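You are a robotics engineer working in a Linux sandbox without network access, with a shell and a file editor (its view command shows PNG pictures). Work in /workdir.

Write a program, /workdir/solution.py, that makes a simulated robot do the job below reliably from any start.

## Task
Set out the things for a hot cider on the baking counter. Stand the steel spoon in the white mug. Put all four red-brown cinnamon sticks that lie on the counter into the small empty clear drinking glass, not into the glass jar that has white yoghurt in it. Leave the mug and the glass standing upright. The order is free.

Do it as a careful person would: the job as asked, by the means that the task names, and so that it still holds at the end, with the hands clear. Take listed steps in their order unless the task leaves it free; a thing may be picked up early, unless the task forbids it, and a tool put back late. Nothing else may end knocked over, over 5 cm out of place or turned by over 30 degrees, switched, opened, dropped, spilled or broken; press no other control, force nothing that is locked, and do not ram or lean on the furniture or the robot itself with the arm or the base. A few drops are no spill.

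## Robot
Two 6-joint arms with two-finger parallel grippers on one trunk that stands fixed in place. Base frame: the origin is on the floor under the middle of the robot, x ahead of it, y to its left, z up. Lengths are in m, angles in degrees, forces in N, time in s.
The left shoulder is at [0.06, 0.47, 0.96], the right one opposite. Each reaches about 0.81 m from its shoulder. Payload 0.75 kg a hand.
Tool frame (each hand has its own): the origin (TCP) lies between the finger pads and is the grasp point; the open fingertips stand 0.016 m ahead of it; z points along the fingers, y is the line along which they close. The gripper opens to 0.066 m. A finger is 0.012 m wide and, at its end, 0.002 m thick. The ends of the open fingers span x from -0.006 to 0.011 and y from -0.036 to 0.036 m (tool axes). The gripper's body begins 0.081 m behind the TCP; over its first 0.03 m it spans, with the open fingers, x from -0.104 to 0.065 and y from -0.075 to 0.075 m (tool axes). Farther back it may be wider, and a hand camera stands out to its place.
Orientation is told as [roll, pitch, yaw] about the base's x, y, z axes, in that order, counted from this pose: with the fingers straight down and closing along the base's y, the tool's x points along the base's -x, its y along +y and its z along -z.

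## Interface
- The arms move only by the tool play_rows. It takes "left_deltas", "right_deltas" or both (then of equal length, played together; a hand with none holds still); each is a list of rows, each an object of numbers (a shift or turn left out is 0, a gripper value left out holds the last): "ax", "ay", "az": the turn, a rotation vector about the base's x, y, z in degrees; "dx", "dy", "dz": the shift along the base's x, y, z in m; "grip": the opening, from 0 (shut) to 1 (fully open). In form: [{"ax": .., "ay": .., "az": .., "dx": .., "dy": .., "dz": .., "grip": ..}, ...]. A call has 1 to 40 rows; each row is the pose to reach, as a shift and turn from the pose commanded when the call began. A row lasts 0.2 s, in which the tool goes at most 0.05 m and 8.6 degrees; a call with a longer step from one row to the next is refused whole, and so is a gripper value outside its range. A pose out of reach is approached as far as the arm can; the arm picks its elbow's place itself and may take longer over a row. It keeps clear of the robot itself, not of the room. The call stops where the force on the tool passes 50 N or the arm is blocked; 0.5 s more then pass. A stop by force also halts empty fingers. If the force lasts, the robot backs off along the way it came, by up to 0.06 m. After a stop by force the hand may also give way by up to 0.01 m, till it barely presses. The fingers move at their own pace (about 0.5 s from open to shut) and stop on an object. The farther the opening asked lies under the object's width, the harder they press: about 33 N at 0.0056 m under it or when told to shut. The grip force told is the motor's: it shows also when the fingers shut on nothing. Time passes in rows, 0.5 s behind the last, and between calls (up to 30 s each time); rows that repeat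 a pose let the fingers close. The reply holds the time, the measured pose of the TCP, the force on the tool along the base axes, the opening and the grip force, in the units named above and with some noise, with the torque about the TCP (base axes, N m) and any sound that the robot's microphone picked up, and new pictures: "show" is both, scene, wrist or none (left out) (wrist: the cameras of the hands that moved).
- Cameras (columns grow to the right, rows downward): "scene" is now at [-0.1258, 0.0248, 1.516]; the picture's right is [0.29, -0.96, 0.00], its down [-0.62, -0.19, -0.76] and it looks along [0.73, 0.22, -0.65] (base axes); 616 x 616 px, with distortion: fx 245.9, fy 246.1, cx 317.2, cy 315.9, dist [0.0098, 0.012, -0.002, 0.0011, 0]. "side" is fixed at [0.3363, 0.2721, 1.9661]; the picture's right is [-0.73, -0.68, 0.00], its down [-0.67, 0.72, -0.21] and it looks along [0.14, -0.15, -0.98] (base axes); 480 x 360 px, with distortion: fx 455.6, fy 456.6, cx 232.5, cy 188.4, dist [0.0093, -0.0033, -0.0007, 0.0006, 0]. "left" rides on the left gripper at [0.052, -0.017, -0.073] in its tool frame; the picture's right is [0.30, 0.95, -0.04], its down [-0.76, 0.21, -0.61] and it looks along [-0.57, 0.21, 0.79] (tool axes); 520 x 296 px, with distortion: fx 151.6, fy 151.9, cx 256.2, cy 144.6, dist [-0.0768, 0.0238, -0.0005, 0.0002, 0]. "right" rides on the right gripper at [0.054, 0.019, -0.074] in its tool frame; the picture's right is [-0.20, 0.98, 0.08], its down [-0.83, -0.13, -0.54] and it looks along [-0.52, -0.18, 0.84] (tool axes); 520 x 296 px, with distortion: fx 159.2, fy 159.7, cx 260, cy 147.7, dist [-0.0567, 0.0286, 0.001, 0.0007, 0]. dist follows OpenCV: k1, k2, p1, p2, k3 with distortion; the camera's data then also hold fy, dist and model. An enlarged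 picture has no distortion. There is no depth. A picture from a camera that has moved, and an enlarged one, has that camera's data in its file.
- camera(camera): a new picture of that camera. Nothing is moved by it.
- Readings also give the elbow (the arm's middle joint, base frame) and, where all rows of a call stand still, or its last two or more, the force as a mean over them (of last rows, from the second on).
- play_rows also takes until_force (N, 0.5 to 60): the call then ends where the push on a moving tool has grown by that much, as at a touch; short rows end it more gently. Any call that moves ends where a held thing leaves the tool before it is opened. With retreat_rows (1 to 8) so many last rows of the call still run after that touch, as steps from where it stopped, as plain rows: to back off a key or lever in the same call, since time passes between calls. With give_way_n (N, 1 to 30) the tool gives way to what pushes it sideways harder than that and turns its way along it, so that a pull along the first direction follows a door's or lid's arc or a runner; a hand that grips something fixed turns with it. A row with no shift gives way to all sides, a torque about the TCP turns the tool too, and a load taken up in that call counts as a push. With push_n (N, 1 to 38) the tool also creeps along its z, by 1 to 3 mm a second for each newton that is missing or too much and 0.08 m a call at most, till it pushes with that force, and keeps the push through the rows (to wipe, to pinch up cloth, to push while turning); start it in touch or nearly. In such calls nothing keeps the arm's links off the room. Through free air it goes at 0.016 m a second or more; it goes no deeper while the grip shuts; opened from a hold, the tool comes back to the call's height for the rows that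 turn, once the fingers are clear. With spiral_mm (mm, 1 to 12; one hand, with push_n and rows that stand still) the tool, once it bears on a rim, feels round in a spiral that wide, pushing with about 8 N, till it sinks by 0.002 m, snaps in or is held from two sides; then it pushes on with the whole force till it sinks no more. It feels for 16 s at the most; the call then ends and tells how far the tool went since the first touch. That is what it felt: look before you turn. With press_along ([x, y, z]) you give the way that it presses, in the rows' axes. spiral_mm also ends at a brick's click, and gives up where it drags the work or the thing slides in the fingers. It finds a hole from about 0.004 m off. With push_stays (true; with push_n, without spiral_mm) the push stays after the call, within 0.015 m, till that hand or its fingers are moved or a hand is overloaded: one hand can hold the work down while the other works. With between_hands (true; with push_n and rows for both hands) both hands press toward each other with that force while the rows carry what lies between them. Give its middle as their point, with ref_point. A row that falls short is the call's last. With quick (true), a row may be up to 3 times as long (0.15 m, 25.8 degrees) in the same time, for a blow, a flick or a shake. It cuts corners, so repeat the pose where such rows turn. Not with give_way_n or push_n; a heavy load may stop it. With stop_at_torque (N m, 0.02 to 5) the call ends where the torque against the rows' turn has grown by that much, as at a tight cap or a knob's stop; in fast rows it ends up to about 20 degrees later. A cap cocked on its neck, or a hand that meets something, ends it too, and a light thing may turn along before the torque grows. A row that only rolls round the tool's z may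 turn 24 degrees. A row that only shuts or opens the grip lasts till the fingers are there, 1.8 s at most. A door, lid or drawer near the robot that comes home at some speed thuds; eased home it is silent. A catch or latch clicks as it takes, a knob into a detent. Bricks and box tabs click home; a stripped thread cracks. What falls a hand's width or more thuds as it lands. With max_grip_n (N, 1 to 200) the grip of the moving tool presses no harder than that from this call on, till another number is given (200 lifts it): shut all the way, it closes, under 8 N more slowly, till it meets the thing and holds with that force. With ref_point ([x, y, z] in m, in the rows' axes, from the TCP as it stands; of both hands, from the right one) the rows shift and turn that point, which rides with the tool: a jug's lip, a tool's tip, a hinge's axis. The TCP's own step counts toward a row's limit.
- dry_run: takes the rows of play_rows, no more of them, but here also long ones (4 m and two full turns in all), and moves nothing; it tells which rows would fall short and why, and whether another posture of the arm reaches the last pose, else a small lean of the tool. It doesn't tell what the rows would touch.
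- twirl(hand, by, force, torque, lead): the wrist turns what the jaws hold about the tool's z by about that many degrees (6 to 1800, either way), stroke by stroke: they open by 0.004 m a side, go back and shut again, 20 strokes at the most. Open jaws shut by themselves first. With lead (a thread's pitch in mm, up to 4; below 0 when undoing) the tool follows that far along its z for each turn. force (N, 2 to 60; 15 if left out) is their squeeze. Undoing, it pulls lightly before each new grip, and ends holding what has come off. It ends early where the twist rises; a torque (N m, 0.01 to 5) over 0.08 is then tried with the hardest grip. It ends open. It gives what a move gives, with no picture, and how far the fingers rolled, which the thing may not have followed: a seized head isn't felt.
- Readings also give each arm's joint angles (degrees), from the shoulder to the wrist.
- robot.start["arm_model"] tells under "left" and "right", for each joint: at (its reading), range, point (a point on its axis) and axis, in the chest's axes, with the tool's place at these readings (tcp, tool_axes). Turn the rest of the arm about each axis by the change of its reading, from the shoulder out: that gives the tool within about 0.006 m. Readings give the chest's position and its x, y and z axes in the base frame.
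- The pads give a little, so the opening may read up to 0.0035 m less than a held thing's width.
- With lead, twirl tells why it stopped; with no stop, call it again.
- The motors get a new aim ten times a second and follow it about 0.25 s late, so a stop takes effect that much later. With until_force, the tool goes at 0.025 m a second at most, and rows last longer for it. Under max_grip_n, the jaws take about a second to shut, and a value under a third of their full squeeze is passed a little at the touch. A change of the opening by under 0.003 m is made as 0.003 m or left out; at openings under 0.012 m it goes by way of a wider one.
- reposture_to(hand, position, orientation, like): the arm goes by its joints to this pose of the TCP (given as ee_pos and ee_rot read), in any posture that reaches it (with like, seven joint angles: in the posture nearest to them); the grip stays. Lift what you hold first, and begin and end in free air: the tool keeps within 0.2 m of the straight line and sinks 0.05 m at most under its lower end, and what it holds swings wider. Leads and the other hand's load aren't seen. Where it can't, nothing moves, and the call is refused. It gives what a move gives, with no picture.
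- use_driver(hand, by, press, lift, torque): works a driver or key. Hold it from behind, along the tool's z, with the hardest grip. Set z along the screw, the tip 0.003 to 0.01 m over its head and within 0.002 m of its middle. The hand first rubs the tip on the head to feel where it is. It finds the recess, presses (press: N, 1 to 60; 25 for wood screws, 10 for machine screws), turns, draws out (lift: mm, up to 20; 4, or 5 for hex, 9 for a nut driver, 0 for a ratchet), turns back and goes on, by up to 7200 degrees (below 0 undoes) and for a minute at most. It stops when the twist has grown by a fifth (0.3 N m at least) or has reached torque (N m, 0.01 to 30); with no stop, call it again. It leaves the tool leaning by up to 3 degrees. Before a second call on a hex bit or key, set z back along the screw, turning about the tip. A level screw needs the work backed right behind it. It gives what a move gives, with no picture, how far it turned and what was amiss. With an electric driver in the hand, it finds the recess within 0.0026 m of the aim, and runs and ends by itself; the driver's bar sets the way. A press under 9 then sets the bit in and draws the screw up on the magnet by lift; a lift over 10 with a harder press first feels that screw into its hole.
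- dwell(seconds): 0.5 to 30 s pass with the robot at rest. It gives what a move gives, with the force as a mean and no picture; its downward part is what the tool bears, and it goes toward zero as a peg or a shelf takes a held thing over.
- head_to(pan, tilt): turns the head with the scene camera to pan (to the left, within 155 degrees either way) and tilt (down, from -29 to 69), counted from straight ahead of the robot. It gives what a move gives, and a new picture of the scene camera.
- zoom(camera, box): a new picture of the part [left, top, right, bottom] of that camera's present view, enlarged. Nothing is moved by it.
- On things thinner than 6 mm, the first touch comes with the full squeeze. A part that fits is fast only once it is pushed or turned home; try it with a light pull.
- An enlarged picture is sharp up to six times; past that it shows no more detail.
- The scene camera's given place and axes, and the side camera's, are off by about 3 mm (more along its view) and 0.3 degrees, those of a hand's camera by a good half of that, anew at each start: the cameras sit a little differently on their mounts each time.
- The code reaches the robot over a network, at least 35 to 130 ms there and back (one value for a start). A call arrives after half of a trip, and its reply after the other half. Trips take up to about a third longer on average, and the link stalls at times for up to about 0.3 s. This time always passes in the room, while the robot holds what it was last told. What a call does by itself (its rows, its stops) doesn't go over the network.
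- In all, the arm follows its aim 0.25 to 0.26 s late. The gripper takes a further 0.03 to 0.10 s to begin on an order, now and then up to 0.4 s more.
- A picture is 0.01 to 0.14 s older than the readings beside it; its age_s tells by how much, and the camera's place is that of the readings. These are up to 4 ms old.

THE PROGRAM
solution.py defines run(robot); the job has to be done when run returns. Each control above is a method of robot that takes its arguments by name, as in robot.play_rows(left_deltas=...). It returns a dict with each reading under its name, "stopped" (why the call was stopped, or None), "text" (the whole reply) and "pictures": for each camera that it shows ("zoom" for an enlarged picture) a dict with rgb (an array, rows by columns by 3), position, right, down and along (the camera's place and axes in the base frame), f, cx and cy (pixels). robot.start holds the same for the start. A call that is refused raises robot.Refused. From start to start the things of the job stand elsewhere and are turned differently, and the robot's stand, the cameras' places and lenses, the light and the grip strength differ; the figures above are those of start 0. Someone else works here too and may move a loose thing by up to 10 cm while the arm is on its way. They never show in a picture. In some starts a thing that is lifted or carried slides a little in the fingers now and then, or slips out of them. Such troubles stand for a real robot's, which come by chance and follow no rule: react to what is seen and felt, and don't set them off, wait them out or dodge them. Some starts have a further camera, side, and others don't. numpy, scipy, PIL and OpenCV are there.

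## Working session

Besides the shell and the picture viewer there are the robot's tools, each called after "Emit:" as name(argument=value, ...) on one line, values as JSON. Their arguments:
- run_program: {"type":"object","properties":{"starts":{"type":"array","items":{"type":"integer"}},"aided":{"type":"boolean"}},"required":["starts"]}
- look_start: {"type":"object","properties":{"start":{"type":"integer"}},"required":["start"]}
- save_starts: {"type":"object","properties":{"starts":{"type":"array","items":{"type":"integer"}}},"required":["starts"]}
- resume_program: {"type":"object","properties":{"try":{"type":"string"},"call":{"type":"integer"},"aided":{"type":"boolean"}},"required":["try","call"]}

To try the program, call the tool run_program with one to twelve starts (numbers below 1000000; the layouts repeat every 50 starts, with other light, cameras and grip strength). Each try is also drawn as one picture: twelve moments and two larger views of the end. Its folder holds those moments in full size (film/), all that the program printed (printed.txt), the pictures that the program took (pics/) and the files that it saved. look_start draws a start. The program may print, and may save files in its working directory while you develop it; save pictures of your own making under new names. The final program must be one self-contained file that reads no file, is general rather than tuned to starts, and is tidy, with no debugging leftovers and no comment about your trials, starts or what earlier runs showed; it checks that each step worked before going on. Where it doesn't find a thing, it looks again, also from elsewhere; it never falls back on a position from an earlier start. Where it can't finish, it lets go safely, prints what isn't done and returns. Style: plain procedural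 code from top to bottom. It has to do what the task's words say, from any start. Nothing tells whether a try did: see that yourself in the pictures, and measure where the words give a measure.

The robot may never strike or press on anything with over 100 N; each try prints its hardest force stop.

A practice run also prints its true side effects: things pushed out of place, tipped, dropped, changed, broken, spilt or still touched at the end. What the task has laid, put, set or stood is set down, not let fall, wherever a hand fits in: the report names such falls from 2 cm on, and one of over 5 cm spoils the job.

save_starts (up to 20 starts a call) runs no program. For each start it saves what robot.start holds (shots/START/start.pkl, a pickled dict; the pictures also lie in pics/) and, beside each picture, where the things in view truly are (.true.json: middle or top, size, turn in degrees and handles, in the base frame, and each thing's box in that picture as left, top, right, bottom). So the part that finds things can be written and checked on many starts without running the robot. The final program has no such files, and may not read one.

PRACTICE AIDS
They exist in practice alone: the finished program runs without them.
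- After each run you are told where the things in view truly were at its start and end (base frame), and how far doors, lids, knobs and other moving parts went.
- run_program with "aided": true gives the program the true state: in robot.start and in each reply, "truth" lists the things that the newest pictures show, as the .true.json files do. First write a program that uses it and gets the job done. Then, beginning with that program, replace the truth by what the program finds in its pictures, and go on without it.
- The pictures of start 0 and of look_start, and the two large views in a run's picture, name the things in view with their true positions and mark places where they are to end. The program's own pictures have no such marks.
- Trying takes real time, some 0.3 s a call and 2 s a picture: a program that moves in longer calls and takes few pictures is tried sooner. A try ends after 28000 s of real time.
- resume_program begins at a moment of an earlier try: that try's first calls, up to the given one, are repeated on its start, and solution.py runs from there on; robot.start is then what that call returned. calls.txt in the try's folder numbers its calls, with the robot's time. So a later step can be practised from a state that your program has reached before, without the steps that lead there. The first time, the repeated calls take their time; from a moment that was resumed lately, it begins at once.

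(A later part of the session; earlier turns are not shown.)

```bash
cd /workdir && ls && wc -l src/* && cat src/00_head* src/10_pictures* src/20_find*
```

```text
D1
dev
e1.py
e50.py
e51.py
e52.py
e53.py
e54.py
e55.py
e56.py
e57.py
ed.py
ev.py
lg.py
lib.py
mk.py
mk.sh
mk2.py
mont.py
pics
rd.py
rp.py
runs
shots
show.py
sm.py
solution.py
src
start0
t1.py
t10.py
t11.py
t12.py
t13.py
t14.py
t15.py
t16.py
t17.py
t18.py
t19.py
t2.py
t20.py
t21.py
t22.py
t23.py
t24.py
t25.py
t26.py
t27.py
t28.py
t29.py
t3.py
t30.py
t31.py
t32.py
t33.py
t34.py
t35.py
t36.py
t37.py
t38.py
t39.py
t4.py
t40.py
t41.py
t42.py
t43.py
t44.py
t45.py
t46.py
t47.py
t48.py
t49.py
t5.py
t50.py
t51.py
t6.py
t7.py
t8.py
t9.py
tr.py
v
   45 src/00_head.py
   74 src/10_pictures.py
  250 src/20_find.py
  221 src/30_arms.py
  324 src/40_plan.py
  121 src/50_survey.py
   91 src/60_move.py
  240 src/70_job.py
   55 src/90_debug.py
 1421 total
"""Puts the cinnamon sticks into the drinking glass and stands the spoon in the white mug."""
import cv2
import numpy as np
from scipy import ndimage
from scipy.spatial.transform import Rotation as Rot

UP = np.array([0.0, 0.0, 1.0])
RANDOM = np.random.default_rng(0)


def unit(angle):
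    """Level unit vector(s) at an angle from the base's x."""
    angle = np.radians(angle)
    return np.stack([np.cos(angle), np.sin(angle), np.zeros_like(angle)], -1)


def heading(vector):
    return np.degrees(np.arctan2(vector[..., 1], vector[..., 0]))


def points(x, y, z):
    return np.stack(np.broadcast_arrays(x, y, z), -1).astype(float)


def length(vector):
    return np.linalg.norm(vector, axis=-1)


def combinations(*ranges):
    return np.stack(np.meshgrid(*ranges, indexing="ij"), -1).reshape(-1, len(ranges))


def in_parts(work, rows, size=2000):
    """Works through a great many rows a part at a time, to spare memory."""
    return np.concatenate([work(part) for part in np.array_split(rows, 1 + len(rows) // size)])


def search(score, guess, spread, rounds=14):
    """Maximises score, which rates many parameter rows at once, around a guess."""
    guess, scatter = np.array(guess, float), np.diag(np.array(spread, float))
    for _ in range(rounds):
        rows = guess + RANDOM.standard_normal((300, len(scatter))) @ scatter
        best = rows[np.argsort(-score(rows))[:30]]
        guess, scatter = best.mean(0), (best - (guess + best.mean(0)) / 2) / np.sqrt(len(best))
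    return guess, score(guess[None])[0]


# ---------------------------------------------------------------- pictures

def axes(camera):
    return np.array([camera["right"], camera["down"], camera["along"]]).T


def project(camera, places):
    local = (places - camera["position"]) @ axes(camera)
    return camera["f"] * local[..., :2] / np.maximum(local[..., 2:], 1e-3) + [camera["cx"], camera["cy"]]


def ground(camera, level):
    """Where the ray of each pixel meets a level plane."""
    rows, columns, _ = np.indices(camera["rgb"].shape, sparse=True)
    rays = np.float32((rows - camera["cy"]) * camera["down"] + camera["f"] * camera["along"])
    rays = rays + np.float32((columns - camera["cx"]) * camera["right"])
    rays *= np.float32(level - camera["position"][2]) / np.minimum(rays[..., 2:], -1e-3)
    return np.float32(camera["position"]) + rays


def warp(image, pixels):
    return cv2.remap(image, pixels.astype(np.float32), None, cv2.INTER_LINEAR)


def blur(image, sigma):
    return cv2.GaussianBlur(np.asarray(image, np.float32), (0, 0), sigma)


def probe(camera, layer, places):
    """Values of one of a picture's layers where these places appear in it."""
    pixels = project(camera, places)
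    return ndimage.map_coordinates(camera[layer], [pixels[..., 1], pixels[..., 0]], order=1)


def pinhole(picture):
    """The picture without its lens distortion."""
    camera = {key: np.array(picture[key]) for key in ("rgb", "position", "right", "down", "along", "f", "cx", "cy")}
    if "dist" in picture:
        lens = np.array([[picture["f"], 0, picture["cx"]], [0, picture["fy"], picture["cy"]], [0, 0, 1]])
        plain = lens.copy()
        plain[1, 1] = picture["f"]
        camera["rgb"] = cv2.undistort(camera["rgb"], lens, np.array(picture["dist"], float), None, plain)
    return camera


def top_view(cameras, centre, size):
    """Redraws pictures from one viewpoint as one that looks straight down, 1 mm a pixel at the centre's level."""
    eye = cameras[0]["position"]
    offset = (centre - eye) * 1000
    view = {"position": eye, "right": unit(-90), "down": unit(180), "along": -UP, "f": -offset[2],
            "cx": size[1] / 2 + offset[1], "cy": size[0] / 2 + offset[0], "rgb": np.zeros((*size, 3), np.float32)}
    places, total = ground(view, centre[2]), np.full(size, 1e-6, np.float32)
    for camera in cameras:
        pixels = in_parts(lambda part: np.float32(project(camera, part)), places, 100)
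        weight = np.clip(np.minimum(pixels, np.float32(camera["rgb"].shape[1::-1]) - 1 - pixels).min(-1), 0, 50)
        view["rgb"] += warp(camera["rgb"], pixels) * weight[..., None]
        total += weight
    view["rgb"] /= total[..., None]
    return view


def add_layers(camera, counter):
    """Adds colour layers, told against the wood that fills most of the mask counter."""
    red, green, blue = np.log(blur(camera["rgb"], 1) + 4).transpose(2, 0, 1)
    tones = green, red - green, green - blue
    wood = counter & (tones[0] > np.log(45)) & (tones[1] > 0.05) & (tones[2] > 0.2)
    light, red, yellow = (tone - np.median(tone[wood] if wood.any() else tone) for tone in tones)
    camera.update(light=light, red=red, pale=-red - yellow, white=light - yellow)
    camera["line"] = cv2.morphologyEx(light, cv2.MORPH_BLACKHAT, cv2.getStructuringElement(cv2.MORPH_ELLIPSE, (11, 11)))
    camera["near line"] = blur(cv2.dilate(camera["line"], np.ones((3, 3))), 1)
    camera["wood"] = np.float32((red > -0.11) & (red < 0.45) & (yellow > -0.32 * (tones[2] - yellow)) & (light > -0.65))
    return camera


# ---------------------------------------------------------------- finding things

# Outlines of the flat things: share of the length, share of the width, height, and the outward direction.
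OUTLINES = {
    "stick": np.array([[u, side / 2, 0.005, 0, side] for u in np.linspace(-0.42, 0.42, 9) for side in (-1, 1)]
                      + [[end / 2, v, 0.005, end, 0] for v in (-0.2, 0, 0.2) for end in (-1, 1)]),
    "spoon": np.array([[u, side * (0.115 - 0.16 * u), 0.0015, 0, side]
                       for u in np.linspace(-0.47, 0.15, 11) for side in (-1, 1)]
                      + [[-0.5, v, 0.0015, -1, 0] for v in (-0.1, 0, 0.1)]
                      + [[0.345 + 0.155 * x, y / 2, 0.007, x, y] for x, y, _ in unit(np.linspace(-140, 140, 15))]),
}
USUAL_SIZES = {"stick": np.array([0.071, 0.012]), "spoon": np.array([0.187, 0.04]),
               "glass": np.array([0.0315, 0.091]), "mug": np.array([0.04, 0.1])}
FLAT_LAYERS = {"stick": "red", "spoon": "pale"}
LEAST_SCORES = {"stick": 0.55, "spoon": 0.65}
MISSING = {}  # How many of each kind are not yet in their vessel.


def edge(camera, layer, places, outward, reach, full):
    """How clearly a layer drops across an outline, from -1 to 1."""
    drop = probe(camera, layer, places - reach * outward) - probe(camera, layer, places + reach * outward)
    return np.tanh(drop / full).mean(-1)


def flat_outline(camera, kind, rows):
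    """Outline points and outward directions for rows of x, y, yaw, length and width."""
    u, v, height, out_u, out_v = OUTLINES[kind].T[..., None]
    x, y, yaw, long, wide = rows.T[..., None]
    along, across = unit(yaw), unit(yaw + 90)
    places = points(x, y, FLOOR) + along * u * long[..., None] + across * v * wide[..., None] + UP * height
    outward, rays = along * out_u + across * out_v, places - camera["position"]
    if kind == "stick":  # The camera sees the upper edge of a far side and the lower edge of a near one.
        places[..., 2] -= 0.0033 * np.tanh(2 * (rays * outward).sum(-1) / rays[..., 2])
    return places, outward


def believable(things):
    """The matches that are good enough. More than are still missing must match very well."""
    return [thing for rank, thing in enumerate(sorted(things, key=lambda thing: -thing["score"]))
            if thing["score"] > LEAST_SCORES[thing["kind"]] + 0.15 * (rank >= MISSING[thing["kind"]])]


def find_flat(view, kind, allowed):
    """The sticks or the spoon within the mask allowed of a top view."""
    layer, size = FLAT_LAYERS[kind], USUAL_SIZES[kind]
    seeds = ground(view, FLOOR + 0.004)[::3, ::3][(allowed & (view[layer] - blur(view[layer], 12) > 0.06))[::3, ::3]]
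    yaws = np.arange(0, 180, 10) if kind == "stick" else np.arange(0, 360, 4)
    rows = []
    for yaw in yaws:
        middle_lines = seeds[:, None] + np.outer([-0.33, -0.17, 0.17, 0.33], size[0] * unit(yaw))
        centres = seeds[probe(view, layer, middle_lines).min(-1) > 0.1, :2]
        rows.append(np.column_stack([centres, np.tile([yaw, *size], (len(centres), 1))]))
    rows = np.vstack(rows)

    def rate(rows, reach=0.004):
        places, outward = flat_outline(view, kind, rows)
        backed = probe(view, "behind", places) > -0.025  # A part may jut out over the counter's edge.
        clear = edge(view, layer, places, outward * backed[..., None], reach, 0.25) / np.maximum(backed.mean(-1), 0.6)
        on_wood = np.minimum(probe(view, "bare", places + 0.009 * outward).mean(-1) / 0.5, 1)
        return clear * on_wood - 2 * np.maximum(abs(rows[:, 3:] / size - 1) - [0.14, 0.4], 0).sum(-1)

    scores, found = in_parts(rate, rows), []
    while len(found) < 10 and len(rows) and scores.max() > 0.35:
        fit, score = search(lambda tries: rate(tries, 0.0018), rows[scores.argmax()], [0.003, 0.003, 3, 0.005, 0.002])
        centre = points(*fit[:2], FLOOR)
        if kind == "stick":  # Labels, pots and knots in the wood are redder or more mottled than a stick.
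            ridge = centre + np.outer(np.linspace(-0.34, 0.34, 7) * fit[3], unit(fit[2])) + 0.006 * UP
            red, light = probe(view, "red", ridge), probe(view, "light", ridge)
            score -= 3 * max(np.median(red) - 0.58, 0) + 2 * max(red.std() - 0.05, 0) + max(light.std() - 0.15, 0)
        if all(length(centre - thing["centre"]) > 0.007 for thing in found):
            found.append(dict(kind=kind, centre=centre, yaw=fit[2], length=fit[3], width=fit[4], score=score))
        gap = points(*rows.T[:2], FLOOR) - centre
        others = (abs(gap @ unit(fit[2])) > 0.6 * size[0]) | (abs(gap @ unit(fit[2] + 90)) > 0.65 * size[1])
        others[scores.argmax()] = False
        rows, scores = rows[others], scores[others]
    return believable(found)


def refind_flat(camera, thing):
    """A stick or the spoon as a hand camera sees it, or None if it isn't close to where it should be."""
    kind, size, along = thing["kind"], 2 * int(500 * thing["length"]) + 160, unit(thing["yaw"])
    view = add_layers(top_view([camera], thing["centre"], (size, size)), True)
    view["thing"] = 0.7 * view["red"] - 0.3 * view["light"] if kind == "stick" else view["pale"]
    view["seen"] = cv2.erode(np.float32(view["rgb"].max(-1) > 0), disc(9))
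    expected = np.array([*thing["centre"][:2], thing["yaw"], thing["length"], thing["width"]])

    def rate(rows, reach):
        places, outward = flat_outline(view, kind, rows)
        seen, shift = probe(view, "seen", places), points(*(rows - expected).T[:2], 0)
        clear = edge(view, "thing", places, outward * seen[..., None], reach, 0.25) / np.maximum(seen.mean(-1), 0.6)
        return clear - np.minimum((shift @ along / 0.025) ** 2 + (length(shift) / 0.03) ** 2, 0.08)

    steps = combinations(np.arange(-0.06, 0.061, 0.004), np.arange(-0.012, 0.013, 0.002), [-8, -4, 0, 4, 8], [0], [0])
    steps[:, :3] = steps[:, :3] @ about(2, thing["yaw"]).T
    guess = expected + steps[rate(expected + steps, 0.003).argmax()]
    fit, score = search(lambda rows: rate(rows, 0.0025), guess, [0.002, 0.002, 1.5, 0, 0])
    if score < 0.35 or abs(fit[2] - thing["yaw"]) > 8 or length(fit[:2] - expected[:2]) > 0.011:
        return None
    return dict(thing, centre=points(*fit[:2], FLOOR), yaw=fit[2], score=score)


def on_vessel(camera, rows, angles, widths, heights):
    """Points and outward directions on vessels (rows of x, y, radius, height); angle 0 faces the camera."""
    x, y, radius, height = rows.T[..., None]
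    outward = unit(heading(camera["position"] - points(x, y, 0)) + angles)
    return points(x, y, FLOOR + height * heights) + outward * (radius * widths)[..., None], outward


def rim_score(camera, kind, rows, reach):
    """The glass's rim shows as a dark line, the mug's as a bright band."""
    if kind == "glass":
        rim, _ = on_vessel(camera, rows, np.linspace(-150, 150, 26), 0.965, 1)
        return np.tanh(probe(camera, "line" if reach < 0.002 else "near line", rim) / 0.5).mean(-1)
    angles = np.arange(0, 360, 20)
    outside = edge(camera, "white", *on_vessel(camera, rows, angles[5:14], 1, 1), reach, 0.25)
    return 0.3 * outside - 0.7 * edge(camera, "light", *on_vessel(camera, rows, angles, 0.89, 1), reach, 0.15)


def vessel_score(camera, kind, rows, reach):
    """Rates the rim, the sides and the foot of the glass or the mug."""
    sides, levels, front = np.repeat([-90, 90], 5), np.tile(np.linspace(0.15, 0.85, 5), 2), np.linspace(-75, 75, 11)
    rim = rim_score(camera, kind, rows, reach)
    if kind == "glass":
        walls = edge(camera, "white", *on_vessel(camera, rows, sides, 0.86 + 0.14 * levels, levels), reach, 0.15)
        foot = edge(camera, "pale", *on_vessel(camera, rows, front, 0.85, 0.045), 0.005, 0.1)
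        filled = probe(camera, "white", on_vessel(camera, rows, front, 0.5, 0.1)[0]) > 0.55
        return 0.65 * rim + 0.2 * walls + 0.15 * foot - 0.3 * filled.mean(-1)
    walls = edge(camera, "white", *on_vessel(camera, rows, sides, 1, levels), reach, 0.3)
    foot = edge(camera, "white", *on_vessel(camera, rows, front, 1, 0.06), reach, 0.5)
    body = probe(camera, "white", on_vessel(camera, rows, front, 1, np.resize([0.75, 0.15, 0.9], 11))[0])
    return (0.5 * rim + 0.2 * walls + 0.3 * foot) * np.clip(body / 0.5, 0, 1).mean(-1)


def find_vessel(view, kind, allowed, size=None):
    """The best match for the glass or the mug that stands within the mask allowed; size fixes radius and height."""
    known = size is not None
    size = size if known else USUAL_SIZES[kind]
    spots = ground(view, FLOOR)[::4, ::4][allowed[::4, ::4]]
    rows = np.vstack([np.column_stack([spots[:, :2], np.tile(size * scale, (len(spots), 1))])
                      for scale in ([1] if known else [0.94, 1, 1.06])])
    layer, near_side = "near line" if kind == "glass" else "white", np.array([-50, 0, 50])
    hints = in_parts(lambda part: np.median(probe(view, layer, on_vessel(view, part, near_side, 0.965, 1)[0]), 1), rows)
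    rows = rows[np.argsort(-hints)[:25000]]
    scores, fits = in_parts(lambda part: vessel_score(view, kind, part, 0.004), rows), []
    for _ in range(5):
        guess = rows[scores.argmax()]
        spread = [0.004, 0.003, 0, 0] if known else [0.004, 0.003, 0.0015, 0.004]
        fits.append(search(lambda tries: vessel_score(view, kind, tries, 0.0015)
                           - 2 * np.maximum(abs(tries[:, 2:] / size - 1) - 0.13, 0).sum(-1), guess, spread))
        scores[length(rows[:, :2] - guess[:2]) < 0.007] = -1
    fit, score = max(fits, key=lambda result: result[1])
    return {"kind": kind, "centre": points(*fit[:2], FLOOR), "size": fit[2:], "score": score}


def measure_glass(camera, glass):
    """Slides the rim along its line of sight till the thin line round the glass's inner bottom fits as well."""
    eye, rim = camera["position"], glass["centre"] + UP * glass["size"][1]
    heights = np.arange(0.078, 0.106, 0.0003)
    scale = (eye[2] - FLOOR - heights) / (eye[2] - rim[2])
    rows = np.column_stack([(eye + np.outer(scale, rim - eye))[:, :2], glass["size"][0] * scale, heights])
    camera["grey"] = np.log(blur(camera["rgb"].mean(-1), 0.6) + 4)
    arc, outward = on_vessel(camera, rows, np.linspace(140, 220, 49), 0.76, 0.062)
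    beside = np.minimum(probe(camera, "grey", arc + 0.002 * outward), probe(camera, "grey", arc - 0.002 * outward))
    scores = np.tanh((beside - probe(camera, "grey", arc)) / 0.08).mean(-1) - ((heights - 0.091) / 0.03) ** 2
    best = rows[scores.argmax()]
    return dict(glass, centre=points(*best[:2], FLOOR), size=best[2:])


def refind_glass(camera, glass):
    """The glass by its rim as a hand camera sees it, close to where it should be."""
    view = add_layers(top_view([camera], glass["centre"] + UP * glass["size"][1], (160, 160)), True)
    guess = [*glass["centre"][:2], *glass["size"]]
    guess, _ = search(lambda rows: rim_score(view, "glass", rows, 0.003), guess, [0.004, 0.004, 0, 0])
    fit, score = search(lambda rows: rim_score(view, "glass", rows, 0.0015), guess, [0.002, 0.002, 0, 0])
    return dict(glass, centre=points(*fit[:2], FLOOR), score=score)


def silhouette(view, vessel):
    """The mask of the pixels that a vessel covers."""
    row, angles = np.r_[vessel["centre"][:2], vessel["size"]], np.arange(0, 360, 10)
    shell, _ = on_vessel(view, row, angles, 1.03, np.resize([0, 1], len(angles)))
    mask = np.zeros(view["rgb"].shape[:2], np.uint8)
    return cv2.fillConvexPoly(mask, cv2.convexHull(np.int32(project(view, shell))), 1) > 0


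def content_has_changed(before, now):
    """Whether a vessel looks different in two surveys."""
    views = [top_view([vessel["picture"]], now["centre"] + 0.06 * UP, (200, 160)) for vessel in (before, now)]
    change = np.log(blur(views[0]["rgb"], 1) + 4) - np.log(blur(views[1]["rgb"], 1) + 4)
    return (abs(change - np.median(change, (0, 1))).max(-1) > 0.12)[silhouette(views[1], now)].sum() > 250


def glass_has_moved(camera, glass):
    """Whether the rim is missing about where a hand camera should see it past the dark fingers."""
    top, steps = glass["centre"] + UP * glass["size"][1], (0, -0.002, 0.002, -0.004, 0.004, -0.006, 0.006)
    rims = top + combinations(steps, steps, [0])[:, None] + 0.965 * glass["size"][0] * unit(np.arange(0, 360, 4))
    view = add_layers(top_view([camera], top, (160, 160)), True)
    view["backdrop"] = cv2.erode(view["light"] + view["line"], disc(9))
    seen = probe(view, "backdrop", rims) > -0.9
    scores = (np.tanh(probe(view, "near line", rims) / 0.5) * seen).sum(-1) / np.maximum(seen.sum(-1), 10)
    return seen[0].sum() > 9 and scores.max() < 0.33


def mug_has_moved(now, mug):
    """Whether white has turned into wood or wood into white about the mug since the survey."""
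    middle = mug["centre"] + 0.035 * unit(heading(mug["centre"] - now["position"]))
    views = [add_layers(top_view([camera], middle, (220, 170)), True) for camera in (mug["picture"], now)]
    white = [(view["white"] > 0.5) & (view["light"] > 0) for view in views]
    wood = [(view["white"] < 0.25) & (view["wood"] > 0) for view in views]
    changed = np.uint8(white[0] & wood[1] | wood[0] & white[1])
    return cv2.morphologyEx(changed, cv2.MORPH_OPEN, disc(5)).sum() > 600


def room_from_sticks(camera, places):
    """How far at least these places are from anything that the camera sees red."""
    camera["apart"] = ndimage.distance_transform_edt(blur(camera["red"], 1.5) < 0.17)
    return probe(camera, "apart", places) * ((places - camera["position"]) @ camera["along"]) / camera["f"]


def find_handle(view, mug):
    """Where the mug's handle may be: the directions in which no wood shows through its place."""
    out, up = np.array([[1.3, 0.82], [1.65, 0.8], [1.85, 0.62], [1.85, 0.42], [1.65, 0.27], [1.3, 0.25]]).T[..., None]
    handles = mug["centre"] + unit(np.arange(0, 360, 6))[:, None] * out * mug["size"][0] + UP * up * mug["size"][1]
    return handles[probe(view, "wood", handles).mean(-1) < 0.3, 1]


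def find_front(view):
    """For each pixel of the top view, how far behind the counter's front edge it lies."""
    rows, ys = combinations(np.arange(0.17, 0.56, 0.004), np.arange(-0.3, 0.3, 0.01)), np.linspace(-0.4, 0.4, 41)
    lines = points(rows[:, :1] + rows[:, 1:] * ys, ys, FLOOR)
    scores = sum(edge(view, "wood", lines, unit(180), reach, 1) for reach in (0.005, 0.015, 0.06))
    offset, slope = rows[scores.argmax()]
    places = ground(view, FLOOR)
    return places[..., 0] - offset - slope * places[..., 1] - 0.03


def disc(size):
    return cv2.getStructuringElement(cv2.MORPH_ELLIPSE, (size, size))


def bare_counter(view, behind):
    """The wood that hangs together with the counter's front, without things of a like colour."""
    sharp = sum(np.hypot(*np.gradient(blur(view[layer], 1))) for layer in ("light", "pale"))
    plain = cv2.erode(np.uint8((blur(view["wood"], 1.5) > 0.5) & (sharp < 0.09) & (behind > -0.01)), disc(9))
    labels, count = ndimage.label(plain)
    keep = (np.bincount(labels.ravel()) > 20000) | (np.bincount(labels[behind < 0.02], minlength=count + 1) > 0)
    keep[0] = False
    return (cv2.dilate(np.uint8(keep[labels]), disc(11)) > 0) & (behind > 0)
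```

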